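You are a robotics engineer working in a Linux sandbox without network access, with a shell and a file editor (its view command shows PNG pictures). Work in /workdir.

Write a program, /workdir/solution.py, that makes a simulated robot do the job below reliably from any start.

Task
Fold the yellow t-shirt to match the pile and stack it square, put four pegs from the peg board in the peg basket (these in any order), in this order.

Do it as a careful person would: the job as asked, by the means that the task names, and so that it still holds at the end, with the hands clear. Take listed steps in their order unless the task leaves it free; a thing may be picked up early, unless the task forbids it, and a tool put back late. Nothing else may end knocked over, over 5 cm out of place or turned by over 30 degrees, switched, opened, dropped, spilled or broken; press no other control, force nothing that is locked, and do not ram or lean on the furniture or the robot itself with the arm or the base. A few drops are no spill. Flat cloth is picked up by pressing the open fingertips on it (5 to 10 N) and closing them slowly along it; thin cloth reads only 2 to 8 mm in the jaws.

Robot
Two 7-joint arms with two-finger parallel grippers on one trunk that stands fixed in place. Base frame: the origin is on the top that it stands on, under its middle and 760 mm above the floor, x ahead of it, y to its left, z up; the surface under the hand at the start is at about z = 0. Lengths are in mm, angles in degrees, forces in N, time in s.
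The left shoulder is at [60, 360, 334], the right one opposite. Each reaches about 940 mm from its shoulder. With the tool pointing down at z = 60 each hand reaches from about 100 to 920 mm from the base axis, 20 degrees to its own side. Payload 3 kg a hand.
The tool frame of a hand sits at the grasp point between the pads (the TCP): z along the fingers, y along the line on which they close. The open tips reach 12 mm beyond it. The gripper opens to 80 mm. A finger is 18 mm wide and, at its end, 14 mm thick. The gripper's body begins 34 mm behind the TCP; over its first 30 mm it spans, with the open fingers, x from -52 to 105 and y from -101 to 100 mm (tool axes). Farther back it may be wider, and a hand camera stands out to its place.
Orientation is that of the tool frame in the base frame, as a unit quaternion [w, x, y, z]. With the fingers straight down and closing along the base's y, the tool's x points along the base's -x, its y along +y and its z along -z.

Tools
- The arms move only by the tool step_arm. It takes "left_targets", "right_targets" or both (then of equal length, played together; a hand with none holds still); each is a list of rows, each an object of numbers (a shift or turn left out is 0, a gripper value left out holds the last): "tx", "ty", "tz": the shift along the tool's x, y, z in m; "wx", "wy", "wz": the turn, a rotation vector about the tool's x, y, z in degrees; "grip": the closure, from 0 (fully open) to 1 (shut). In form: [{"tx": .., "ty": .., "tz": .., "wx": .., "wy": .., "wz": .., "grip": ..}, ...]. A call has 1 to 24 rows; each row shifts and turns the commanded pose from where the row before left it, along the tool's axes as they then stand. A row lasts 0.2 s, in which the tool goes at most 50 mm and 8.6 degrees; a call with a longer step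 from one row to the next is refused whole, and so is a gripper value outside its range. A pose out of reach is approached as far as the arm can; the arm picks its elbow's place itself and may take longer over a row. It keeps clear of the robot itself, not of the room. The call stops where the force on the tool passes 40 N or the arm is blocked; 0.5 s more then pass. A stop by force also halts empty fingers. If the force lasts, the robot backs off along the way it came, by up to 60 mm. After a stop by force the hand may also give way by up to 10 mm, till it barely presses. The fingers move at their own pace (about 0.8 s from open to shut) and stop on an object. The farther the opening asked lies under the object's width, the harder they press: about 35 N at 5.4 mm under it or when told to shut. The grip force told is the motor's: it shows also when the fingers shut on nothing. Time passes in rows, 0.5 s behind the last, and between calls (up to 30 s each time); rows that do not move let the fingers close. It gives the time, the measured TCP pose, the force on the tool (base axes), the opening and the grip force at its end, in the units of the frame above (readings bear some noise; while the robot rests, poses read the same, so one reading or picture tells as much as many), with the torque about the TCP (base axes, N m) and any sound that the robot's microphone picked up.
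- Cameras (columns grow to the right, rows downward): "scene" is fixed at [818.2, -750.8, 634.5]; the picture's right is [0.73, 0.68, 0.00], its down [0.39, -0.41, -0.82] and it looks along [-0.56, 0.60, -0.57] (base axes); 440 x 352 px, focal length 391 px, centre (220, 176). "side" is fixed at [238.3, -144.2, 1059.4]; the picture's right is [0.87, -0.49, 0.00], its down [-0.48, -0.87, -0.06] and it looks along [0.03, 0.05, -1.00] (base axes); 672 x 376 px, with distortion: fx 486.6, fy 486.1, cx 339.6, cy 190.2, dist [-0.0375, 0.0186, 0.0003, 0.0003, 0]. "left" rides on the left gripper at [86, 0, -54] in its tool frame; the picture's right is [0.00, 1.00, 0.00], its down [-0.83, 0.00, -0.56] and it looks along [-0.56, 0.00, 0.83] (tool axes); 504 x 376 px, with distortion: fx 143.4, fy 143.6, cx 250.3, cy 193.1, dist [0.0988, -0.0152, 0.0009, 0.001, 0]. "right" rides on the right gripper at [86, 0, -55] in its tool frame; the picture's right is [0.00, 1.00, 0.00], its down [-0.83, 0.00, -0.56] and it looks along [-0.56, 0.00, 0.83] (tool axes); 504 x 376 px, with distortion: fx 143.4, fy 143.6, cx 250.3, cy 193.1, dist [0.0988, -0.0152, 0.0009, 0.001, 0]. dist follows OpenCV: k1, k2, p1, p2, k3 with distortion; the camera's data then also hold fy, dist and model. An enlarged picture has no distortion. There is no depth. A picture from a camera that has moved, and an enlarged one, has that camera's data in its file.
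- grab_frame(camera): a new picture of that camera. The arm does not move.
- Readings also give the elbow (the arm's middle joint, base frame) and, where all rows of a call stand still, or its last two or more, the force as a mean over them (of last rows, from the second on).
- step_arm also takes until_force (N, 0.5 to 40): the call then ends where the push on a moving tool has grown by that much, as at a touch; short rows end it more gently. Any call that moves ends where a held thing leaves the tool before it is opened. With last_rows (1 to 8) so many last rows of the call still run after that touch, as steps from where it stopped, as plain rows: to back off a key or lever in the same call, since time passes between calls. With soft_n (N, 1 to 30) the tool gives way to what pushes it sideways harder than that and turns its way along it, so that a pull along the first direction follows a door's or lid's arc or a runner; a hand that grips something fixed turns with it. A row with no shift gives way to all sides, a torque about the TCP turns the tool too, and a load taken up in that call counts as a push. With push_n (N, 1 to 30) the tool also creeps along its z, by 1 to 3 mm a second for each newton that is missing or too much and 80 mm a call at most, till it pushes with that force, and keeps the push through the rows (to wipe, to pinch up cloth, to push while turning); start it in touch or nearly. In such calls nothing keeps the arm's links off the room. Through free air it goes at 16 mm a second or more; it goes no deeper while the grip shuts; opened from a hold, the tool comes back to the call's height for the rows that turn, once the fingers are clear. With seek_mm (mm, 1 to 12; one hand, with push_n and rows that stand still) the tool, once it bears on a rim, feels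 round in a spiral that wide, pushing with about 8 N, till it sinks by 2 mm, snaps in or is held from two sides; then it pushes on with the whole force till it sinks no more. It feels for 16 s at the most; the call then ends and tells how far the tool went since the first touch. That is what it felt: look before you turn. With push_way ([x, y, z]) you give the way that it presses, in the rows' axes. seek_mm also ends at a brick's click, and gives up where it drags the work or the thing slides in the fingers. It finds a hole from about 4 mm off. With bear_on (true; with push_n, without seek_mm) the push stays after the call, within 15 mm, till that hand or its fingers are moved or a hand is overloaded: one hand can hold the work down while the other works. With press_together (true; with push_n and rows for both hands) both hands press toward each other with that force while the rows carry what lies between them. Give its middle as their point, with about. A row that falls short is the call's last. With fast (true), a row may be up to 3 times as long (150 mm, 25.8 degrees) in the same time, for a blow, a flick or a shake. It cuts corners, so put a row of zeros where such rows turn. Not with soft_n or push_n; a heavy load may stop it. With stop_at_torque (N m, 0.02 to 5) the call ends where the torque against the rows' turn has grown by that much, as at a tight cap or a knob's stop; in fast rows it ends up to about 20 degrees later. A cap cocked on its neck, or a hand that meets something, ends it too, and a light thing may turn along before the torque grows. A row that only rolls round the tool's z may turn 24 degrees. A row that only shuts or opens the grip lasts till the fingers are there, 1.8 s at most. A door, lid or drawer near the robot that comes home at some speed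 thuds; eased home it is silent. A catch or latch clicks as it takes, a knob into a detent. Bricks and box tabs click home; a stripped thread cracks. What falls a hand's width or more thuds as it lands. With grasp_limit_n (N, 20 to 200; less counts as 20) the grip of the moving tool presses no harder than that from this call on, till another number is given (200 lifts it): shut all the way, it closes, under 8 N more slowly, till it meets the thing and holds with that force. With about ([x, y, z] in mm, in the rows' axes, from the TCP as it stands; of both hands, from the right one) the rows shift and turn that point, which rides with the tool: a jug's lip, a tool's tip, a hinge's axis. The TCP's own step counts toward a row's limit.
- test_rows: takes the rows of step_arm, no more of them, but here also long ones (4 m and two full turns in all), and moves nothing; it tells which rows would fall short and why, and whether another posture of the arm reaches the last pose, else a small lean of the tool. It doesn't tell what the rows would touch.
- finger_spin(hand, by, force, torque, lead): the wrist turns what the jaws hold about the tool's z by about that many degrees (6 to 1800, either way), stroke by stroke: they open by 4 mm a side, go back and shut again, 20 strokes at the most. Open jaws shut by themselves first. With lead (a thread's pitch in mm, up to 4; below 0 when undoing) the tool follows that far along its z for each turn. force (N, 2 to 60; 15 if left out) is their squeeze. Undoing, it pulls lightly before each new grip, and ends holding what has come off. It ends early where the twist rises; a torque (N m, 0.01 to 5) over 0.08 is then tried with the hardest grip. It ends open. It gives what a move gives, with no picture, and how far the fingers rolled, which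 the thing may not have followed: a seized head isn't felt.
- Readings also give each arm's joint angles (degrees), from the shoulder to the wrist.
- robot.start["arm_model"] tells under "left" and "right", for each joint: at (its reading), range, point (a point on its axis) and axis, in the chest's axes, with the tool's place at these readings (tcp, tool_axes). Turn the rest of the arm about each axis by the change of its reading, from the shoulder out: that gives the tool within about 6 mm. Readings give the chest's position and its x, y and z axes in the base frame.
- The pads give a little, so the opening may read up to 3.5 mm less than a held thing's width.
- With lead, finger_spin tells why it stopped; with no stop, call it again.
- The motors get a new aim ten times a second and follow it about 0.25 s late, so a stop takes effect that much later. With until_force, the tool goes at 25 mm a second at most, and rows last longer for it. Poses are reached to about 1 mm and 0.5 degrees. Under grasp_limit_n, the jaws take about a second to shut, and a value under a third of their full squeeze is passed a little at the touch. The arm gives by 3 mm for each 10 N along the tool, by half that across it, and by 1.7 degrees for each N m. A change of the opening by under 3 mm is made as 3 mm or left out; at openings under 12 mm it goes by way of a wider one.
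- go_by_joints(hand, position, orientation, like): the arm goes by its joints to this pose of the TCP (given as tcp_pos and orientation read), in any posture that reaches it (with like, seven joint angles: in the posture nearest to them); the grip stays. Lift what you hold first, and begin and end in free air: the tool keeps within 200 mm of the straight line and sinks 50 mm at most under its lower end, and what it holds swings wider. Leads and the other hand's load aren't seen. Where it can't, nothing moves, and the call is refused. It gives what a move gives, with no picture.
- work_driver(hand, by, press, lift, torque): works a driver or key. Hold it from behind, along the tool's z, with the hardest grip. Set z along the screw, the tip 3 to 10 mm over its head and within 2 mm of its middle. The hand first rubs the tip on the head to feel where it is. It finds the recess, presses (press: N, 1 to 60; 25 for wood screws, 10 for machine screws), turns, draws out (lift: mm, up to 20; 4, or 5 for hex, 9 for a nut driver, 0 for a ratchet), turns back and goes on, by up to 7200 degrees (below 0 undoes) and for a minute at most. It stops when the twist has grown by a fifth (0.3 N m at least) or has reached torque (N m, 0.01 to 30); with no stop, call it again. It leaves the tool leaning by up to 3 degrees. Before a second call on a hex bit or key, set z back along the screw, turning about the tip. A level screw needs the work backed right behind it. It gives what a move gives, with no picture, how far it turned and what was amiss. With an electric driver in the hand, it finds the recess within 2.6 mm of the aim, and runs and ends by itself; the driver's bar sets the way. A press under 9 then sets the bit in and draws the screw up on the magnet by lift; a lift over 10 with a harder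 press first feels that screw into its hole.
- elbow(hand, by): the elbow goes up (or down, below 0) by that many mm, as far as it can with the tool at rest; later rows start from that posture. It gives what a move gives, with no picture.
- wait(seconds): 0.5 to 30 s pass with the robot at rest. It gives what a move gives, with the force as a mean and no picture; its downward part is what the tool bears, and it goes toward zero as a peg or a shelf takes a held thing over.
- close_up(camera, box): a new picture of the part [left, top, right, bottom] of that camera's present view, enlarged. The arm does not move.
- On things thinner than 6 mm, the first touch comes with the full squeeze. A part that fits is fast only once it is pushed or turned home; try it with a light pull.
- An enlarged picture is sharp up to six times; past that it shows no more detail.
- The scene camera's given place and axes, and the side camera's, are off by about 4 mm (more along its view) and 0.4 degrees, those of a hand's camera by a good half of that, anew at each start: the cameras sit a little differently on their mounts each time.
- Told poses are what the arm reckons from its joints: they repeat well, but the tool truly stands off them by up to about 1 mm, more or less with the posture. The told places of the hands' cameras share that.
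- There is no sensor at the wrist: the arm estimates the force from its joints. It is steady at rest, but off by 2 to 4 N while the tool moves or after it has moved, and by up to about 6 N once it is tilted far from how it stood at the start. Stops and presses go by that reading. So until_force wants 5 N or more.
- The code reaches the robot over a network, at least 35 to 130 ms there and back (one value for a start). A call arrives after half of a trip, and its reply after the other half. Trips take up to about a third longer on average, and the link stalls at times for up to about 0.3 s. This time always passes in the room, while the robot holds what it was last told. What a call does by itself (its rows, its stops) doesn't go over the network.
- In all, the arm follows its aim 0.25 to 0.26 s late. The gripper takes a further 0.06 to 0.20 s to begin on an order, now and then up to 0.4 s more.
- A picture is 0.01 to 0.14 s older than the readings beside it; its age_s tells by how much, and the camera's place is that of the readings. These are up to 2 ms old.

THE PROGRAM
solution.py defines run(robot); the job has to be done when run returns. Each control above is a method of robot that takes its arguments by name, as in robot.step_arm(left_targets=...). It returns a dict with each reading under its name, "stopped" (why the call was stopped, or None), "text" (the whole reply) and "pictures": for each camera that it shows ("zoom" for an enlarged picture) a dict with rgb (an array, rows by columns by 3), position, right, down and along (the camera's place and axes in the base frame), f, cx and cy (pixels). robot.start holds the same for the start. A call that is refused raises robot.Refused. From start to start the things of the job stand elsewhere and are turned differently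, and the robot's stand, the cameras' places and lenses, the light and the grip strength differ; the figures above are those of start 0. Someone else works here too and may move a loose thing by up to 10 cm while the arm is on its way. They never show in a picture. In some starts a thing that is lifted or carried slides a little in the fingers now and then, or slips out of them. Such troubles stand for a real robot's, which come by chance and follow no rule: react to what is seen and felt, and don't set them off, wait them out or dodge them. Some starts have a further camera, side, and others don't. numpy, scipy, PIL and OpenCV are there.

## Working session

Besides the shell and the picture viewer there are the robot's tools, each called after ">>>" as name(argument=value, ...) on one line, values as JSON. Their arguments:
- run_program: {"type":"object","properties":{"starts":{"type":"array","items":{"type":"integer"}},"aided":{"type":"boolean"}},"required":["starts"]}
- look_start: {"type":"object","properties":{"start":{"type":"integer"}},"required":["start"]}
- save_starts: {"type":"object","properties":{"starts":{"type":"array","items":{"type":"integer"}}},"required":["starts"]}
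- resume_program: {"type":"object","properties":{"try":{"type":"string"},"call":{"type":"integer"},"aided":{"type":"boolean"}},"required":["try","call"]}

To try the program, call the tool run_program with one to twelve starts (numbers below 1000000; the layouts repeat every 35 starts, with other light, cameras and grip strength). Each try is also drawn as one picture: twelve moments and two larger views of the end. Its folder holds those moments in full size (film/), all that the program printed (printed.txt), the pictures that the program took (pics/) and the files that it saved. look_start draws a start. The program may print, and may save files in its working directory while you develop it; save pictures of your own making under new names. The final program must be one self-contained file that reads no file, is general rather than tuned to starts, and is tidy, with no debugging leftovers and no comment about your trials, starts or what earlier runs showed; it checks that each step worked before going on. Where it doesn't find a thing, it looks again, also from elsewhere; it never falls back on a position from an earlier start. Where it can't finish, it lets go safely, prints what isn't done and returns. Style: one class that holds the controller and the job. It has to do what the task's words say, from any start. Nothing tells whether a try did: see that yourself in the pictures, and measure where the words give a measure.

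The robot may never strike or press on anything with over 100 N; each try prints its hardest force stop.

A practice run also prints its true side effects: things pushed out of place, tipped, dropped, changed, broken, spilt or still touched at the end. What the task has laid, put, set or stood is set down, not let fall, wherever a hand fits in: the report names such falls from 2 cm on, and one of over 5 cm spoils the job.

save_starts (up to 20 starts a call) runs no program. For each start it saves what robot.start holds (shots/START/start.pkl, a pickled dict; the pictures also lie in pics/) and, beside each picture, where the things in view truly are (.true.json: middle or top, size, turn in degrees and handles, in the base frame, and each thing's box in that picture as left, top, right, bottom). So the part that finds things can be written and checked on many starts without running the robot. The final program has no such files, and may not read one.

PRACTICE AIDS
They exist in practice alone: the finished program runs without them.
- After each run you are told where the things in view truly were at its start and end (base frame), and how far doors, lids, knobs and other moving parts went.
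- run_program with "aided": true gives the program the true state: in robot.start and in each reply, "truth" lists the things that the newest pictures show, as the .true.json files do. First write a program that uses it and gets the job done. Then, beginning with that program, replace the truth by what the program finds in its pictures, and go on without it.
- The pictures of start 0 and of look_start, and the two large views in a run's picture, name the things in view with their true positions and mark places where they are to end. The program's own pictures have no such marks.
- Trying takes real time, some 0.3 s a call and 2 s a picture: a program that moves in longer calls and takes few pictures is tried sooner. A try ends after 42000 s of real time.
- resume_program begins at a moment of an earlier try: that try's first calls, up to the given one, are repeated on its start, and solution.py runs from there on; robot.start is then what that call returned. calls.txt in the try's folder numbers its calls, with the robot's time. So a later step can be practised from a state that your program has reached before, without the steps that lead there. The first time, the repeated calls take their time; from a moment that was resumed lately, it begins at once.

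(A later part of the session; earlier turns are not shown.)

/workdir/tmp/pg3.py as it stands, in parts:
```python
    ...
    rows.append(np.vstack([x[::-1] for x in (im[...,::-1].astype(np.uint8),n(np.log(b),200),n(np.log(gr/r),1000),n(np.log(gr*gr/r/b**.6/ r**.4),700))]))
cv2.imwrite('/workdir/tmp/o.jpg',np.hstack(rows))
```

```bash
cd /workdir; for s in 0 2; do echo == $s; cut -c1-260 runs/012_start$s/log.txt | head -90; done
```

```text
== 0
    variant 0 {}
[   3|  1.8] clear 6 L 340 -10 560 (-0 0 -0) F -2 1 -1 w39.9 g0 j-6/20 R 399 -400 340 (1 0 -0) F -0 -0 -0 w39.9 g0 j-38/-10
    edge 578.0 lane -182.0 260.0
    keep 01_survey [[265.0, 45.0, 2.0], [320.0, 51.0, 1.0], [372.0, -49.0, 1.0], [276.0, 128.0, 1.0]] [423.0, 26.0, 4.0] 0.2 98.0
[   7|  3.1] clear 2 L 340 -110 560 (-0 0 0) F -2 2 1 w39.9 g0 j13/26 R 400 -400 340 (-0 0 -0) F 0 -0 0 w39.9 g0 j-38/-10
[  14|  6.2] clear 7 L 404 400 342 (-4 0 -2) F 1 -1 -2 w39.9 g0 j-39/-19 R 455 -260 329 (0 1 1) F -1 0 -0 w33.9 g0 j-20/10
    basket [[485.0, -311.0], 88] {'centre': [488.0, -311.0, 25.0], 'size': [150.0, 130.0, 50.0], 'yaw': 89.0, 'tilt': 0, 'foot_top_z': [0.0, 50.0]}
    pegs [[0.3199999928474426, [225.0, -243.0], 80], [0.3100000023841858, [271.0, -247.0], 90], [0.28999999165534973, [317.0, -249.0], 85], [0.28999999165534973, [363.0, -251.0], 90]]
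    keep 02_pegs
    plan 0.0 right [363.0, -251.0] 90.0 [0.0, 0.0] True
[  27| 10.9] clear 3 L 400 401 340 (0 -1 0) F 1 -1 -1 w39.9 g0 j-40/-19 R 377 -250 136 (-0 -1 -1) F -0 -1 0 w33.9 g0 j-11/2
    close [[0.3499999940395355, [365.0, -250.0], 90], [0.3499999940395355, [272.0, -245.0], 90], [0.3400000035762787, [319.0, -248.0], 84]] [[366.0, -249.0, 18.0], 90.0]
    keep 03_close
    plan 0.0 right [365.0, -250.0] 90.0 [0.0, 0.0] True
    plan 0.0 right [365.0, -250.0] 90.0 [0.0, 0.0] True
[  32| 13.0] take_peg 1 R 376 -251 134 (0 1 0) F -0 0 -1 w33.9 g0 j-11/2
[  34| 14.3] take_peg 4 R 365 -250 46 (0 -0 -0) F 0 -1 1 w33.9 g0 j9/0
[  38| 16.6] take_peg {'until_force': 5} 9 R 366 -250 22 (-0 -0 -8) F -0 0 1 w33.9 g0 j15/0
       stopped in row 9 (right hand): the force on the tool changed by as much as was asked; the commanded pose now lies on the row's line, as far along as the tool got []
[  41| 17.6] take_peg 1 R 365 -250 25 (0 0 -0) F 0 -0 -0 w33.9 g0 j15/0
[  43| 18.7] take_peg 1 R 366 -250 25 (-0 -0 0) F -1 -0 -0 w15.7 g35 j15/0
[  46| 19.7] take_peg 2 R 364 -250 75 (1 0 0) F 0 -0 -0 w15.7 g35 j1/5
[  50| 21.0] put_in_basket 4 R 486 -311 121 (-1 -0 -1) F -0 -1 0 w15.7 g35 j4/0
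    recheck [[485.0, -315.0], 88] {'centre': [488.0, -311.0, 25.0], 'size': [150.0, 130.0, 50.0], 'yaw': 89.0, 'tilt': 0, 'foot_top_z': [0.0, 50.0]}
    keep 04_recheck
[  55| 22.3] set_down 3 R 505 -316 66 (0 -0 0) F 0 -1 -1 w15.7 g35 j15/0
[  65| 25.6] set_down {'until_force': 5} 13 R 505 -315 20 (-0 -0 -5) F 0 -0 0 w15.7 g35 j24/0
       stopped in row 13 (right hand): the force on the tool changed by as much as was asked; the commanded pose now lies on the row's line, as far along as the tool got []
    set down [505.2, -315.2, 20.3]
[  67| 26.8] set_down 2 R 505 -315 21 (0 -0 0) F -0 -1 -1 w25.5 g0 j24/0
[  68| 27.8] set_down 2 R 504 -315 82 (1 -0 -0) F -0 0 0 w25.5 g0 j13/0
[  71| 29.9] clear 4 L 400 400 340 (0 -0 0) F 1 -0 -0 w39.9 g0 j-40/-19 R 444 -242 329 (1 0 1) F -1 -0 0 w33.6 g0 j-21/12
    basket [[487.0, -313.0], 88] {'centre': [488.0, -311.0, 25.0], 'size': [150.0, 130.0, 50.0], 'yaw': 89.0, 'tilt': 0, 'foot_top_z': [0.0, 50.0]}
    pegs [[0.30000001192092896, [225.0, -243.0], 80], [0.28999999165534973, [319.0, -249.0], 85], [0.2800000011920929, [271.0, -247.0], 90]]
    keep 05_pegs
    plan 4.8 right [320.2, -235.1] 85.0 [0.0, 0.0] True
[  87| 34.4] clear 3 L 400 400 340 (0 0 -0) F 1 -1 -1 w39.9 g0 j-40/-19 R 371 -235 135 (-1 -0 -0) F -0 0 -0 w33.6 g0 j-11/4
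    close [[0.3799999952316284, [226.0, -242.0], 82], [0.33000001311302185, [272.0, -245.0], 88], [0.33000001311302185, [318.0, -249.0], 85]] [[320.0, -246.0, 18.0], 83.0]
    keep 06_close
    plan 4.8 right [319.2, -235.1] 85.0 [0.0, 0.0] True
    plan 4.8 right [319.2, -235.1] 85.0 [0.0, 0.0] True
[  93| 37.3] take_peg 1 R 370 -236 135 (1 1 -0) F -0 0 -0 w33.6 g0 j-11/4
[  96| 38.8] take_peg 5 R 320 -234 46 (-0 -1 0) F 0 0 1 w33.6 g0 j6/3
[ 100| 41.1] take_peg {'until_force': 5} 9 R 319 -235 23 (0 -0 -9) F -1 -1 2 w33.6 g0 j14/-1
       stopped in row 8 (right hand): the force on the tool changed by as much as was asked; the commanded pose now lies on the row's line, as far along as the tool got []
[ 102| 41.8] take_peg 1 R 319 -235 26 (0 0 0) F -1 -1 -0 w33.6 g0 j13/-1
[ 104| 43.0] take_peg 1 R 319 -235 26 (0 0 0) F -0 -1 -0 w15.4 g35 j13/-1
[ 106| 44.0] take_peg 2 R 319 -235 75 (0 0 0) F -0 -0 -1 w15.4 g35 j-2/14
[ 111| 46.3] put_in_basket 5 R 487 -312 120 (-0 -1 0) F -0 0 -0 w15.4 g35 j4/4
    recheck [[485.0, -315.0], 88] {'centre': [488.0, -311.0, 25.0], 'size': [150.0, 130.0, 50.0], 'yaw': 89.0, 'tilt': 0, 'foot_top_z': [0.0, 50.0]}
    keep 07_recheck
[ 116| 48.3] set_down 3 R 465 -315 66 (-0 1 -0) F 1 1 0 w15.4 g35 j12/3
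[ 123| 51.6] set_down {'until_force': 5} 13 R 466 -314 20 (-1 -0 -6) F -1 0 1 w15.4 g35 j21/0
       stopped in row 13 (right hand): the force on the tool changed by as much as was asked; the commanded pose now lies on the row's line, as far along as the tool got []
    set down [465.9, -313.9, 20.5]
[ 125| 52.7] set_down 2 R 465 -314 22 (1 -0 -0) F -0 1 1 w26.2 g0 j21/0
[ 127| 53.7] set_down 2 R 464 -314 81 (0 0 0) F 0 -0 0 w26.2 g0 j9/2
[ 130| 55.8] clear 4 L 400 400 340 (-0 -0 0) F 0 -1 -1 w39.9 g0 j-40/-19 R 448 -243 330 (-1 -0 0) F 0 1 1 w34.3 g0 j-20/15
    basket [[483.0, -313.0], 88] {'centre': [486.0, -311.0, 25.0], 'size': [150.0, 130.0, 50.0], 'yaw': 89.0, 'tilt': 0, 'foot_top_z': [0.0, 50.0]}
    pegs [[0.28999999165534973, [225.0, -243.0], 80], [0.25999999046325684, [271.0, -247.0], 90]]
    keep 08_pegs
    plan 30.0 left [271.0, -247.0] -90.0 [0.0, 0.0] False
[ 140| 60.4] clear 4 L 399 400 340 (1 0 -0) F -0 0 -1 w39.9 g0 j-40/-19 R 561 -469 481 (-1 -1 -1) F -0 -1 1 w34.3 g0 j-9/-8
[ 144| 62.7] clear 8 L 270 -246 132 (1 -1 3) F 0 1 1 w33.9 g0 j32/16 R 560 -470 479 (0 -0 1) F -1 0 -1 w34.3 g0 j-9/-8
    close [[0.2199999988079071, [228.0, -247.0], 81], [0.20000000298023224, [275.0, -250.0], 90]] [[274.0, -243.0, 18.0], 88.0]
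    keep 09_close
    plan 30.0 left [275.0, -250.0] -90.0 [0.0, 0.0] False
    plan 30.0 left [275.0, -250.0] -90.0 [0.0, 0.0] False
[ 152| 65.0] take_peg 1 L 275 -250 135 (-0 0 0) F -0 2 2 w33.9 g0 j32/16
[ 154| 66.4] take_peg 4 L 275 -250 46 (0 0 0) F 1 -0 2 w33.9 g0 j42/14
[ 159| 68.7] take_peg {'until_force': 5} 9 L 275 -249 22 (-0 -1 -8) F 1 1 1 w33.9 g0 j45/13
       stopped in row 8 (left hand): the force on the tool changed by as much as was asked; the commanded pose now lies on the row's line, as far along as the tool got []
[ 160| 69.4] take_peg 1 L 275 -250 26 (0 1 -1) F 1 2 0 w33.9 g0 j44/13
[ 162| 70.4] take_peg 1 L 275 -250 26 (0 -0 0) F 1 1 -0 w15.7 g35 j44/13
[ 164| 71.3] take_peg 2 L 275 -250 75 (0 -1 1) F 0 -0 -1 w15.7 g35 j38/15
[ 170| 73.5] set_down 8 L 448 -109 41 (-0 1 -1) F -2 0 2 w15.7 g36 j37/12
[ 176| 75.8] set_down {'until_force': 5} 8 L 448 -108 16 (-0 -0 -6) F -0 -2 2 w15.7 g35 j41/12
       stopped in row 8 (left hand): the force on the tool changed by as much as was asked; the commanded pose now lies on the row's line, as far along as the tool got []
    set down [448.2, -107.8, 15.7]
[ 178| 76.9] set_down 2 L 448 -108 17 (-0 0 0) F 0 -1 1 w25.5 g0 j40/12
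[ 179| 77.9] set_down 2 L 448 -108 77 (1 -0 -0) F -0 1 2 w25.5 g0 j33/14
    plan 0.0 right [444.0, -105.0] 90.0 [0.0, 0.0] True
[ 184| 81.0] clear 8 L 402 400 339 (-2 -0 1) F 0 2 2 w39.5 g0 j-37/-10 R 443 -107 135 (1 2 0) F -0 -1 0 w34.3 g0 j6/16
    close [[0.3400000035762787, [448.0, -107.0], -90.0]] [[448.0, -100.0, 8.0], 90.0]
    keep 10_close
    plan 0.0 right [448.0, -107.0] 90.0 [0.0, 0.0] True
    plan 0.0 right [448.0, -107.0] 90.0 [0.0, 0.0] True
[ 189| 83.2] take_peg 1 R 448 -107 134 (-0 0 0) F -1 0 0 w34.3 g0 j6/15
[ 191| 84.5] take_peg 4 R 448 -108 46 (-0 0 -0) F 0 0 2 w34.3 g0 j21/10
[ 196| 86.9] take_peg {'until_force': 5} 9 R 448 -107 14 (0 -0 0) F -1 1 1 w34.3 g0 j27/8
== 2
    variant 2 {}
[   3|  1.8] clear 6 L 340 -10 560 (-0 0 -0) F 0 2 -1 w40.0 g0 j-6/15 R 400 -400 340 (0 -0 0) F -1 0 1 w40.0 g0 j-38/-4
    edge 626.0 lane -292.0 198.0
    keep 01_survey [[315.0, -55.0, 2.0], [370.0, -49.0, 1.0], [422.0, -149.0, 1.0], [326.0, 28.0, 1.0]] [473.0, -74.0, 4.0] 0.2 98.0
[   6|  3.1] clear 2 L 340 -110 559 (0 -0 1) F 0 1 0 w40.0 g0 j12/21 R 400 -400 340 (0 0 0) F -1 -1 1 w40.0 g0 j-37/-4
[  12|  5.7] clear 7 L 400 400 340 (0 0 0) F 2 0 1 w40.0 g0 j-41/-23 R 494 -305 330 (-0 -1 0) F -1 1 -0 w34.1 g0 j-16/12
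    basket [[548.3, -371.3], 88] {'centre': [553.0, -372.0, 25.0], 'size': [150.0, 130.0, 50.0], 'yaw': 89.0, 'tilt': 0, 'foot_top_z': [0.0, 50.0]}
    pegs [[0.3400000035762787, [324.3, -505.3], 145], [0.25, [348.3, -413.3], 50], [0.25, [310.3, -385.3], 55], [0.20000000298023224, [246.3, -347.3], 90]]
    keep 02_pegs
    plan 4.2 right [324.3, -505.3] -35.0 [0.0, 0.0] True
[  23| 10.4] clear 8 L 400 400 340 (-0 0 0) F 1 0 1 w40.0 g0 j-41/-23 R 362 -507 136 (0 1 -0) F -0 -1 0 w34.1 g0 j-11/3
    close [[0.33000001311302185, [321.3, -504.3], 148]] [[322.0, -506.0, 8.0], 147.0]
    keep 03_close
    plan 4.1 right [321.3, -504.3] -32.0 [0.0, 0.0] True
    plan 4.1 right [321.3, -504.3] -32.0 [0.0, 0.0] True
[  28| 12.7] take_peg 1 R 363 -504 136 (-1 -0 -1) F -1 -0 1 w34.1 g0 j-11/2
[  31| 14.1] take_peg 4 R 321 -504 46 (0 -1 0) F -1 0 1 w34.1 g0 j7/1
[  35| 16.4] take_peg {'until_force': 5} 9 R 320 -504 22 (1 0 -8) F -1 0 1 w34.1 g0 j14/0
       stopped in row 9 (right hand): the force on the tool changed by as much as was asked; the commanded pose now lies on the row's line, as far along as the tool got []
[  37| 17.1] take_peg 1 R 320 -504 25 (0 0 0) F -0 1 -1 w34.1 g0 j13/-1
[  39| 18.1] take_peg 1 R 320 -504 25 (0 0 0) F -1 1 -1 w0.0 g20 j13/-1
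    TROUBLE the peg is not in the jaws basket_pegs>take_peg
[  41| 19.5] drop_peg 1 R 320 -504 25 (0 0 0) F -0 1 -0 w26.0 g0 j13/-1
[  47| 23.0] clear 11 L 400 400 340 (-0 -0 0) F 1 0 2 w40.0 g0 j-41/-23 R 509 -302 330 (-1 1 -0) F -2 -1 0 w34.1 g0 j-13/8
    basket [[548.3, -373.3], 88] {'centre': [553.0, -372.0, 25.0], 'size': [150.0, 130.0, 50.0], 'yaw': 89.0, 'tilt': 0, 'foot_top_z': [0.0, 50.0]}
    pegs [[0.3700000047683716, [318.3, -585.3], 155], [0.25999999046325684, [310.3, -385.3], 55], [0.25, [348.3, -413.3], 50], [0.1899999976158142, [246.3, -347.3], 90]]
    keep 04_pegs
    plan 3.8 right [318.3, -585.3] -25.0 [0.0, 0.0] True
[  60| 28.8] clear 7 L 400 400 340 (-0 -0 0) F 1 0 1 w40.0 g0 j-41/-23 R 320 -586 134 (-2 0 1) F -2 2 0 w34.1 g0 j-10/-15
    close [[0.47999998927116394, [312.3, -587.3], 155]] [[316.0, -588.0, 8.0], 155.0]
    keep 05_close
    plan 3.8 right [312.3, -587.3] -25.0 [0.0, 0.0] True
    plan 3.8 right [312.3, -587.3] -25.0 [0.0, 0.0] True
[  65| 30.9] take_peg 1 R 312 -587 134 (-0 -0 1) F -1 1 0 w34.1 g0 j-11/-16
[  67| 32.3] take_peg 4 R 312 -588 46 (1 0 -0) F -1 -0 0 w34.1 g0 j10/-8
[  70| 34.9] take_peg {'until_force': 5} 10 R 312 -587 14 (0 -0 -0) F -0 1 -0 w34.1 g0 j18/0
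[  72| 35.8] take_peg 1 R 312 -587 14 (0 0 0) F -0 1 0 w15.7 g26 j18/0
[  75| 36.8] take_peg 2 R 312 -586 64 (-0 -1 0) F -0 0 -0 w15.7 g26 j6/-15
[  84| 39.7] put_in_basket 8 R 548 -376 120 (1 3 0) F 0 1 1 w15.7 g26 j11/1
    recheck [[550.3, -377.3], 90] {'centre': [553.0, -372.0, 25.0], 'size': [150.0, 130.0, 50.0], 'yaw': 89.0, 'tilt': 0, 'foot_top_z': [0.0, 50.0]}
    keep 06_recheck
[  91| 41.8] set_down 3 R 570 -376 66 (0 -2 -0) F -1 -1 -0 w15.7 g26 j22/1
[ 100| 45.0] set_down {'until_force': 5} 13 R 571 -377 19 (-1 -0 -4) F -1 0 2 w15.7 g26 j29/1
       stopped in row 13 (right hand): the force on the tool changed by as much as was asked; the commanded pose now lies on the row's line, as far along as the tool got []
    set down [570.8, -376.9, 19.4]
[ 102| 46.2] set_down 2 R 571 -377 20 (-0 0 0) F 0 1 1 w25.7 g0 j29/1
[ 105| 47.9] set_down 2 R 571 -377 80 (-0 -0 -0) F 0 1 -0 w25.7 g0 j20/2
[ 107| 49.3] clear 4 L 400 400 340 (-0 0 0) F -0 1 1 w40.0 g0 j-41/-23 R 507 -304 330 (1 0 0) F -2 1 -1 w33.7 g0 j-14/10
    basket [[548.3, -373.3], 88] {'centre': [553.0, -372.0, 25.0], 'size': [150.0, 130.0, 50.0], 'yaw': 89.0, 'tilt': 0, 'foot_top_z': [0.0, 50.0]}
    pegs [[0.27000001072883606, [310.3, -385.3], 55], [0.25, [348.3, -413.3], 50], [0.1899999976158142, [246.3, -349.3], 95]]
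    keep 07_pegs
    plan 1.33 right [348.3, -413.3] 50.0 [0.0, 0.0] True
[ 124| 53.7] clear 3 L 400 400 340 (0 -0 0) F 1 0 -1 w40.0 g0 j-41/-23 R 390 -414 136 (0 1 -0) F -2 -1 1 w33.7 g0 j-11/-5
    close [[0.3100000023841858, [350.3, -409.3], 53], [0.28999999165534973, [312.3, -383.3], 56]] [[351.0, -410.0, 18.0], 51.0]
    keep 08_close
    plan 1.23 right [350.3, -409.3] 53.0 [0.0, 0.0] True
    plan 1.23 right [350.3, -409.3] 53.0 [0.0, 0.0] True
[ 132| 56.1] take_peg 1 R 391 -409 135 (0 -1 -0) F -1 1 -1 w33.7 g0 j-11/-5
[ 135| 57.4] take_peg 4 R 351 -409 46 (-1 -0 0) F -0 0 -1 w33.7 g0 j7/0
[ 139| 59.7] take_peg {'until_force': 5} 9 R 350 -409 22 (0 -0 -8) F -2 -1 2 w33.7 g0 j14/4
       stopped in row 9 (right hand): the force on the tool changed by as much as was asked; the commanded pose now lies on the row's line, as far along as the tool got []
[ 141| 60.6] take_peg 1 R 350 -409 26 (-0 -0 -0) F -1 -1 -0 w33.7 g0 j13/4
[ 144| 61.8] take_peg 1 R 350 -409 26 (0 0 0) F -1 -1 -0 w15.7 g26 j13/4
[ 147| 62.9] take_peg 2 R 350 -409 75 (0 -0 1) F -2 0 -2 w15.7 g26 j-1/-16
[ 153| 64.4] put_in_basket 4 R 549 -373 120 (-0 -1 0) F -2 0 0 w15.7 g26 j12/-9
    recheck [[552.3, -375.3], 90] {'centre': [553.0, -372.0, 25.0], 'size': [150.0, 130.0, 50.0], 'yaw': 89.0, 'tilt': 0, 'foot_top_z': [0.0, 50.0]}
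    keep 09_recheck
[ 158| 65.7] set_down 3 R 532 -375 66 (0 -0 -0) F -2 -0 0 w15.7 g26 j18/-7
[ 170| 69.0] set_down {'until_force': 5} 13 R 532 -375 20 (0 -0 -5) F -0 0 1 w15.7 g26 j26/-4
       stopped in row 13 (right hand): the force on the tool changed by as much as was asked; the commanded pose now lies on the row's line, as far along as the tool got []
    set down [531.8, -375.3, 20.3]
[ 172| 70.2] set_down 2 R 532 -375 22 (-0 0 -0) F -0 0 -0 w25.7 g0 j26/-4
[ 174| 71.1] set_down 2 R 531 -375 81 (0 -0 1) F -0 2 -1 w25.7 g0 j16/-6
[ 176| 72.6] clear 4 L 400 400 340 (0 -0 0) F 1 2 1 w40.0 g0 j-41/-23 R 508 -305 331 (0 2 -1) F -1 -1 0 w33.7 g0 j-13/1
    basket [[548.3, -373.3], 88] {'centre': [554.0, -372.0, 25.0], 'size': [150.0, 130.0, 50.0], 'yaw': 89.0, 'tilt': 0, 'foot_top_z': [0.0, 50.0]}
    pegs [[0.25, [312.3, -385.3], 55], [0.18000000715255737, [248.3, -347.3], 90]]
    keep 10_pegs
    plan 17.9 right [320.3, -373.8] 55.0 [-7.4, 5.2] True
[ 189| 76.6] clear 3 L 400 400 340 (0 -0 0) F 2 2 1 w40.0 g0 j-41/-23 R 394 -374 134 (0 1 1) F -1 1 -1 w33.7 g0 j-9/-12
    close [[0.2800000011920929, [312.3, -382.3], 58]] [[314.0, -383.0, 18.0], 56.0]
    keep 11_close
    plan 20.1 right [319.7, -370.4] 58.0 [-7.6, 4.8] True
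    plan 20.1 right [319.7, -370.4] 58.0 [-7.6, 4.8] True
[ 195| 78.8] take_peg 1 R 396 -370 136 (-1 -1 -1) F -1 1 -1 w33.7 g0 j-9/-11
[ 197| 80.4] take_peg 5 R 320 -370 46 (0 -1 0) F -2 0 1 w33.7 g0 j4/-10
[ 200| 82.3] take_peg {'until_force': 5} 9 R 320 -371 27 (-1 1 -13) F -3 0 1 w33.8 g0 j10/-3
       stopped in row 7 (right hand): the force on the tool changed by as much as was asked; the commanded pose now lies on the row's line, as far along as the tool got []
[ 202| 83.1] take_peg 1 R 319 -371 30 (1 -0 0) F -2 0 1 w33.7 g0 j9/-3
[ 204| 84.3] take_peg 1 R 319 -371 30 (0 0 -0) F -2 0 3 w15.2 g26 j9/-3
[ 206| 85.2] take_peg 2 R 319 -371 80 (0 -0 0) F -2 1 1 w15.2 g26 j-5/-15
```

```bash
cd /workdir; for s in 0 2 12 24 27 33; do echo == $s; grep -E "TROUBLE|pegs \[|plan |close \[|refused" runs/012_start$s/log.txt | sed -E 's/0\.([0-9]{2})[0-9]{5,}/0.\1/g' | uniq | cut -c1-200 | tail -14; cat runs/012_start$s/printed.txt | head -5; done
```

```text
== 0
    close [] [[228.0, -240.0, 18.0], 81.0]
    TROUBLE the peg is not where it was seen basket_pegs>take_peg
    pegs [[0.28, [227.0, -243.0], 80]]
    plan 30.3 left [227.0, -243.0] -100.0 [0.0, 0.0] False
    close [] [[228.0, -240.0, 18.0], 81.0]
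    TROUBLE the peg is not where it was seen basket_pegs>take_peg
    pegs [[0.27, [227.0, -243.0], 80]]
    plan 30.3 left [227.0, -243.0] -100.0 [0.0, 0.0] False
    close [] [[228.0, -240.0, 18.0], 81.0]
    TROUBLE the peg is not where it was seen basket_pegs>take_peg
    pegs [[0.27, [227.0, -243.0], 80]]
    pegs [[0.28, [226.0, -242.0], 80]]
    pegs [[0.25, [226.0, -244.0], 80]]
    pegs []
count 3
== 2
    pegs [[0.25, [244.0, -340.0], 95], [0.18, [354.0, -124.0], 135]]
    plan 1.5 right [354.0, -124.0] 135.0 [0.0, 0.0] True
    close [] [[248.0, -344.0, 16.0], -82.0]
    TROUBLE the peg is not where it was seen basket_pegs>take_peg
    pegs [[0.18, [248.3, -347.3], 90]]
    pegs [[0.17, [244.0, -346.0], 95]]
    pegs [[0.25, [244.0, -340.0], 90], [0.18, [354.0, -124.0], 135]]
    plan 1.5 right [354.0, -124.0] 135.0 [0.0, 0.0] True
    close [] [[248.0, -344.0, 16.0], -82.0]
    TROUBLE the peg is not where it was seen basket_pegs>take_peg
    pegs []
    pegs [[0.18, [244.0, -348.0], 95]]
    pegs [[0.28, [244.0, -340.0], 90], [0.18, [352.0, -122.0], 130]]
    pegs [[0.25, [246.0, -352.0], 95]]
count 3
== 12
    plan 32.0 left [305.9, -376.1] -80.0 [0.9, -4.9] False
    close [] [[307.0, -376.0, 18.0], 100.0]
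    TROUBLE the peg is not where it was seen basket_pegs>take_peg
    pegs [[0.30, [249.9, -356.1], 75], [0.23, [307.9, -376.1], 100]]
    plan 44.2 left [256.7, -331.0] -105.0 [-3.9, -14.5] False
    close [[0.18, [307.9, -386.1], 96], [0.17, [248.9, -364.1], 78]] [[250.0, -355.0, 18.0], -103.0]
    plan 49.7 left [254.3, -338.7] -102.0 [-9.8, -3.0] False
    plan 0.4 right [447.6, 30.6] 78.0 [0.0, 0.0] True
    close [[0.43, [450.6, 37.6], -96.0]] [[450.0, 43.0, 8.0], -96.0]
    plan 0.2 right [450.6, 37.6] 84.0 [0.0, 0.0] True
    pegs [[0.23, [307.9, -378.1], 100]]
    pegs [[0.21, [308.0, -378.0], 100]]
    pegs []
    pegs [[0.28, [308.0, -378.0], 100]]
count 3
== 24
    close [] [[218.0, -322.0, 18.0], -72.0]
    TROUBLE the peg is not where it was seen basket_pegs>take_peg
    pegs [[0.23, [213.6, -321.3], 110]]
    plan 320.0 left [213.6, -321.3] -70.0 [-10.2, 1.6] False
    close [] [[218.0, -322.0, 18.0], -72.0]
    TROUBLE the peg is not where it was seen basket_pegs>take_peg
    pegs [[0.23, [213.6, -321.3], 110]]
    plan 320.0 left [213.6, -321.3] -70.0 [-10.2, 1.6] False
    close [] [[218.0, -322.0, 18.0], -72.0]
    TROUBLE the peg is not where it was seen basket_pegs>take_peg
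    pegs [[0.23, [213.6, -321.3], 110]]
    pegs [[0.20, [216.0, -322.0], 110]]
    pegs [[0.31, [216.0, -326.0], 105]]
    pegs [[0.28, [216.0, -322.0], 110]]
count 3
== 27
    close [] [[248.0, -374.0, 16.0], -116.0]
    TROUBLE the peg is not where it was seen basket_pegs>take_peg
    pegs [[0.20, [243.9, -379.0], 70]]
    plan 54.4 left [252.8, -354.5] -110.0 [-11.9, -6.3] False
    close [] [[248.0, -374.0, 16.0], -116.0]
    TROUBLE the peg is not where it was seen basket_pegs>take_peg
    pegs [[0.20, [243.9, -379.0], 70]]
    plan 54.4 left [252.8, -354.5] -110.0 [-11.9, -6.3] False
    close [] [[248.0, -374.0, 16.0], -116.0]
    TROUBLE the peg is not where it was seen basket_pegs>take_peg
    pegs [[0.20, [243.9, -379.0], 70]]
    pegs [[0.20, [242.0, -378.0], 65]]
    pegs []
    pegs [[0.28, [244.0, -376.0], 65]]
count 3
== 33
    pegs [[0.33, [252.5, -437.1], 80]]
    plan 40.0 left [254.9, -423.3] -100.0 [-2.6, -14.8] False
    close [[0.31, [252.5, -437.1], 80]] [[254.0, -437.0, 18.0], 79.0]
    plan 40.0 left [254.9, -423.3] -100.0 [-2.6, -14.8] False
    TROUBLE an arm fell short of its goal basket_pegs>take_peg>go>play
    pegs [[0.33, [252.5, -437.1], 80]]
    plan 40.0 left [254.9, -423.3] -100.0 [-2.6, -14.8] False
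    close [[0.28, [252.5, -439.1], 80]] [[254.0, -437.0, 18.0], 79.0]
    plan 40.0 left [254.9, -425.3] -100.0 [-2.6, -14.8] False
    TROUBLE an arm fell short of its goal basket_pegs>take_peg>go>play
    pegs [[0.31, [252.5, -437.1], 80]]
    pegs [[0.31, [254.0, -438.0], 80]]
    pegs []
    pegs [[0.34, [252.0, -438.0], 80]]
count 3
```

```bash
cd /workdir; cat mont.py; ls runs/012_start0/*close.jpg runs/012_start2/*close.jpg runs/012_start24/*close.jpg runs/012_start27/*close.jpg runs/012_start12/*close.jpg; grep -n -B6 -A3 "TROUBLE" runs/012_start33/log.txt | cut -c1-220 | head -90
```

```text
import pickle,numpy as np,cv2,sys
def load(i): return pickle.load(open(f'shots/{i}/start.pkl','rb'))
for cam in ['scene','side']:
  for part in range(3):
    ims=[]
    for i in range(part*12,part*12+12):
        d=load(i)
        if cam in d['pictures']: im=d['pictures'][cam]['rgb'][:,:,::-1].copy()
        else: im=np.zeros((376,672,3),np.uint8)
        if cam=='side': im=cv2.resize(im,(504,282))
        cv2.putText(im,str(i),(5,20),0,0.7,(0,0,255),2)
        ims.append(im)
    n=4 if cam=='scene' else 3
    cv2.imwrite(f'tmp/m_{cam}{part}.png',np.vstack([np.hstack(ims[r*n:r*n+n]) for r in range(12//n)]))
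runs/012_start0/03_close.jpg
runs/012_start0/06_close.jpg
runs/012_start0/09_close.jpg
runs/012_start0/10_close.jpg
runs/012_start0/13_close.jpg
runs/012_start0/15_close.jpg
runs/012_start0/17_close.jpg
runs/012_start0/19_close.jpg
runs/012_start0/21_close.jpg
runs/012_start12/03_close.jpg
runs/012_start12/06_close.jpg
runs/012_start12/09_close.jpg
runs/012_start12/11_close.jpg
runs/012_start12/13_close.jpg
runs/012_start12/15_close.jpg
runs/012_start12/17_close.jpg
runs/012_start12/19_close.jpg
runs/012_start12/20_close.jpg
runs/012_start2/03_close.jpg
runs/012_start2/05_close.jpg
runs/012_start2/08_close.jpg
runs/012_start2/11_close.jpg
runs/012_start2/15_close.jpg
runs/012_start2/19_close.jpg
runs/012_start2/22_close.jpg
runs/012_start2/25_close.jpg
runs/012_start2/28_close.jpg
runs/012_start2/31_close.jpg
runs/012_start2/35_close.jpg
runs/012_start2/39_close.jpg
runs/012_start2/43_close.jpg
runs/012_start2/47_close.jpg
runs/012_start2/51_close.jpg
runs/012_start2/55_close.jpg
runs/012_start24/03_close.jpg
runs/012_start24/06_close.jpg
runs/012_start24/07_close.jpg
runs/012_start24/10_close.jpg
runs/012_start24/11_close.jpg
runs/012_start24/14_close.jpg
runs/012_start24/16_close.jpg
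runs/012_start24/18_close.jpg
runs/012_start24/20_close.jpg
runs/012_start24/22_close.jpg
runs/012_start27/03_close.jpg
runs/012_start27/06_close.jpg
runs/012_start27/09_close.jpg
runs/012_start27/12_close.jpg
runs/012_start27/14_close.jpg
runs/012_start27/16_close.jpg
runs/012_start27/18_close.jpg
runs/012_start27/20_close.jpg
40-    plan 0.17 right [352.5, -386.1] 95.0 [0.0, 0.0] True
41-    plan 0.17 right [352.5, -386.1] 95.0 [0.0, 0.0] True
42-[  88| 36.5] take_peg 1 R 394 -386 134 (-0 -0 0) F -2 1 2 w33.5 g0 j-14/-44
43-[  91| 38.1] take_peg 4 R 352 -386 46 (1 0 -0) F 0 2 -0 w33.5 g0 j9/-23
44-[  95| 40.5] take_peg {'until_force': 5} 10 R 352 -386 23 (0 0 -9) F -2 -0 -1 w33.5 g0 j16/-1
45-       stopped in row 9 (right hand): the force on the tool passed its limit at 40 N (the readings are from after the stop); the commanded pose is now the measured one []
46:    TROUBLE stopped in row 9 (right hand): the force on the tool passed its limit at 40 N (the readings are from after the stop); the commanded pose is now the measured one basket_pegs>take_peg>go>play
47-[ 101| 43.5] clear 6 L 400 400 340 (0 0 0) F -1 -0 1 w40.0 g0 j-41/-24 R 490 -351 330 (0 -0 -0) F -1 2 0 w33.5 g0 j-20/-25
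48-    basket [[528.5, -421.1], 84] {'centre': [530.0, -421.0, 25.0], 'size': [150.0, 130.0, 50.0], 'yaw': 84.0, 'tilt': 0, 'foot_top_z': [0.0, 50.0]}
49-    pegs [[0.41999998688697815, [252.5, -437.1], 80], [0.25999999046325684, [306.5, -393.1], 100], [0.25999999046325684, [352.5, -385.1], 95]]
--
120-    keep 14_pegs
121-    plan 40.0 left [254.9, -423.3] -100.0 [-2.6, -14.8] False
122-[ 303|118.8] clear 3 L 400 400 340 (-0 -0 -0) F -1 1 0 w40.4 g0 j-38/-7 R 560 -469 481 (0 -1 -1) F -0 1 -0 w33.5 g0 j-29/-64
123-[ 308|121.6] clear 10 L 261 -391 145 (-6 -32 -10) F -1 0 1 w34.4 g0 j49/23 R 560 -470 480 (0 0 0) F -0 2 1 w33.5 g0 j-29/-64
124-    refused left [254.9, -423.3, 135.0]
125-    refused left [254.9, -423.3, 135.0]
126:    TROUBLE a hand cannot get to its place basket_pegs>take_peg>clear>travel
127-[ 315|124.5] clear 10 L 399 399 342 (1 1 -2) F -0 -0 1 w40.4 g0 j-38/-9 R 488 -351 329 (-0 0 1) F -2 -1 0 w33.5 g0 j-28/-48
128-    basket [[528.5, -421.1], 84] {'centre': [528.0, -421.0, 25.0], 'size': [150.0, 130.0, 50.0], 'yaw': 84.0, 'tilt': 0, 'foot_top_z': [0.0, 50.0]}
129-    pegs [[0.3199999928474426, [252.5, -437.1], 80]]
--
134-    close [[0.28999999165534973, [252.5, -438.1], 80]] [[254.0, -437.0, 18.0], 79.0]
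135-    keep 16_close
136-    plan 40.0 left [254.9, -424.3] -100.0 [-2.6, -14.8] False
137-    plan 40.0 left [254.9, -424.3] -100.0 [-2.6, -14.8] False
138-[ 344|135.0] take_peg 1 L 260 -411 136 (-5 -13 -1) F -1 0 0 w34.4 g0 j60/40
139-[ 347|136.2] take_peg 4 L 255 -425 64 (0 1 -18) F -0 -0 2 w34.4 g0 j71/42
140:    TROUBLE an arm fell short of its goal basket_pegs>take_peg>go>play
141-[ 351|137.8] clear 12 L 255 -424 111 (145 824 229) F -0 1 0 w34.4 g0 j76/61 R 560 -470 480 (-72 119 -150) F 0 2 0 w33.5 g0 j-27/-64
142-[ 361|141.8] clear joints left L 400 401 340 (0 -1 0) F -0 -0 1 w34.4 g0 j-37/-1
143-[ 363|142.8] clear 1 L 400 400 340 (-0 1 0) F -0 -1 1 w40.4 g0 j-37/-1
--
152-    keep 18_close
153-    plan 40.1 left [254.6, -423.4] -103.0 [-3.4, -14.6] False
154-    plan 40.1 left [254.6, -423.4] -103.0 [-3.4, -14.6] False
155-[ 398|154.2] take_peg 1 L 255 -423 133 (-1 -0 2) F -1 1 1 w34.4 g0 j58/29
156-[ 402|155.7] take_peg 4 L 254 -423 61 (0 -0 -15) F -1 0 1 w34.4 g0 j66/27
157-[ 405|156.7] take_peg {'until_force': 5} 13 L 254 -423 59 (0 -0 -45) F -0 0 1 w34.4 g0 j66/27
158:    TROUBLE an arm fell short of its goal basket_pegs>take_peg>go>play
159-[ 408|158.1] clear 12 L 255 -423 146 (145 823 194) F -1 0 1 w34.4 g0 j62/38 R 560 -470 480 (-72 119 -150) F 0 0 -1 w33.5 g0 j-9/-17
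160-[ 417|161.8] clear joints left L 400 400 340 (0 -0 -0) F -0 -0 1 w34.4 g0 j-38/0
161-[ 419|162.8] clear 1 L 400 400 340 (-0 0 0) F -0 -0 1 w40.4 g0 j-37/0
--
169-    close [[0.3100000023841858, [252.5, -437.1], 80]] [[254.0, -437.0, 18.0], 79.0]
170-    keep 20_close
171-    plan 40.0 left [254.9, -423.3] -100.0 [-2.6, -14.8] False
172-    plan 40.0 left [254.9, -423.3] -100.0 [-2.6, -14.8] False
173-[ 457|176.0] take_peg 1 L 255 -424 136 (0 0 -1) F -1 -1 1 w34.4 g0 j58/28
174-[ 459|177.0] take_peg 4 L 254 -423 74 (1 -0 -28) F -1 0 1 w34.4 g0 j64/26
175:    TROUBLE an arm fell short of its goal basket_pegs>take_peg>go>play
176-[ 463|178.8] clear 12 L 254 -423 170 (146 823 170) F -1 0 2 w34.4 g0 j66/52 R 561 -469 480 (-72 118 -150) F 0 2 1 w33.5 g0 j-9/-17
177-[ 470|182.6] clear joints left L 400 400 340 (-0 -0 -0) F -2 1 1 w34.4 g0 j-37/-1
178-[ 472|183.6] clear 1 L 400 400 340 (0 0 0) F -2 1 1 w40.4 g0 j-37/-1
--
186-    close [[0.2800000011920929, [252.5, -439.1], 80]] [[254.0, -437.0, 18.0], 79.0]
187-    keep 22_close
188-    plan 40.0 left [254.9, -425.3] -100.0 [-2.6, -14.8] False
189-    plan 40.0 left [254.9, -425.3] -100.0 [-2.6, -14.8] False
190-[ 556|194.5] take_peg 1 L 256 -425 135 (-1 0 0) F -1 1 1 w34.4 g0 j58/28
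191-[ 559|195.7] take_peg 4 L 255 -426 68 (0 1 -22) F -1 -0 1 w34.4 g0 j65/26
192:    TROUBLE an arm fell short of its goal basket_pegs>take_peg>go>play
193-[ 570|196.7] clear 12 L 255 -426 127 (145 826 213) F -0 1 1 w34.4 g0 j59/26 R 560 -470 480 (-72 119 -150) F -1 1 -1 w33.5 g0 j-9/-17
194-[ 615|200.3] clear joints left L 400 400 340 (0 0 0) F -0 0 1 w34.4 g0 j-37/-1
195-[ 617|201.3] clear 1 L 400 400 340 (0 -0 0) F -0 0 1 w40.4 g0 j-37/-1
```

```bash
cd /workdir; cat > tmp/mm.py <<'E'
import sys,cv2,numpy as np
W=int(sys.argv[1]); n=int(sys.argv[2]); fs=sys.argv[3:]
ims=[]
for f in fs:
    im=cv2.imread(f); H=int(W*0.75)
    s=min(W/im.shape[1],H/im.shape[0]); im=cv2.resize(im,None,fx=s,fy=s,interpolation=cv2.INTER_AREA)
    c=np.zeros((H,W,3),np.uint8); c[:im.shape[0],:im.shape[1]]=im[:H,:W]
    cv2.putText(c,f.split('start')[-1][:-4],(3,14),0,0.5,(255,255,255),1); ims.append(c)
while len(ims)%n: ims.append(np.zeros_like(ims[0]))
cv2.imwrite('tmp/o.jpg',np.vstack([np.hstack(ims[i:i+n]) for i in range(0,len(ims),n)]))
E
python3 tmp/mm.py 400 3 runs/012_start0/09_close.jpg runs/012_start0/13_close.jpg runs/012_start2/15_close.jpg runs/012_start12/09_close.jpg runs/012_start24/14_close.jpg runs/012_start27/12_close.jpg runs/012_start33/16_close.jpg runs/012_start24/13_pegs.jpg runs/012_start2/14_pegs.jpg; sed -n 28,50p runs/012_start33/log.txt | cut -c1-200
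```

```text
       stopped in row 13 (right hand): the force on the tool changed by as much as was asked; the commanded pose now lies on the row's line, as far along as the tool got []
    set down [547.0, -427.2, 20.3]
[  69| 26.8] set_down 2 R 546 -427 21 (1 -0 0) F 0 2 0 w25.6 g0 j30/-19
[  70| 28.0] set_down 2 R 546 -427 81 (0 -0 -0) F -0 1 -0 w25.6 g0 j20/-26
[  73| 30.2] clear 4 L 399 401 340 (1 -1 -0) F 0 -0 1 w40.0 g0 j-42/-24 R 489 -352 330 (-1 1 0) F -0 1 0 w33.5 g0 j-20/-22
    basket [[530.5, -421.1], 84] {'centre': [530.0, -421.0, 25.0], 'size': [150.0, 130.0, 50.0], 'yaw': 84.0, 'tilt': 0, 'foot_top_z': [0.0, 50.0]}
    pegs [[0.41999998688697815, [252.5, -437.1], 80], [0.27000001072883606, [352.5, -385.1], 95], [0.25999999046325684, [308.5, -393.1], 100]]
    keep 05_pegs
    plan 0.17 right [352.5, -385.1] 95.0 [0.0, 0.0] True
[  82| 34.4] clear 3 L 400 400 340 (0 0 0) F -0 0 1 w40.0 g0 j-41/-24 R 393 -384 136 (1 -1 -1) F -1 0 2 w33.5 g0 j-15/-43
    close [[0.3499999940395355, [252.5, -439.1], 83], [0.30000001192092896, [352.5, -386.1], 95], [0.27000001072883606, [305.5, -393.1], 101]] [[353.0, -384.0, 18.0], 96.0]
    keep 06_close
    plan 0.17 right [352.5, -386.1] 95.0 [0.0, 0.0] True
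    plan 0.17 right [352.5, -386.1] 95.0 [0.0, 0.0] True
[  88| 36.5] take_peg 1 R 394 -386 134 (-0 -0 0) F -2 1 2 w33.5 g0 j-14/-44
[  91| 38.1] take_peg 4 R 352 -386 46 (1 0 -0) F 0 2 -0 w33.5 g0 j9/-23
[  95| 40.5] take_peg {'until_force': 5} 10 R 352 -386 23 (0 0 -9) F -2 -0 -1 w33.5 g0 j16/-1
       stopped in row 9 (right hand): the force on the tool passed its limit at 40 N (the readings are from after the stop); the commanded pose is now the measured one []
    TROUBLE stopped in row 9 (right hand): the force on the tool passed its limit at 40 N (the readings are from after the stop); the commanded pose is now the measured one basket_pegs>take_peg>go>pla
[ 101| 43.5] clear 6 L 400 400 340 (0 0 0) F -1 -0 1 w40.0 g0 j-41/-24 R 490 -351 330 (0 -0 -0) F -1 2 0 w33.5 g0 j-20/-25
    basket [[528.5, -421.1], 84] {'centre': [530.0, -421.0, 25.0], 'size': [150.0, 130.0, 50.0], 'yaw': 84.0, 'tilt': 0, 'foot_top_z': [0.0, 50.0]}
    pegs [[0.41999998688697815, [252.5, -437.1], 80], [0.25999999046325684, [306.5, -393.1], 100], [0.25999999046325684, [352.5, -385.1], 95]]
    keep 07_pegs
```

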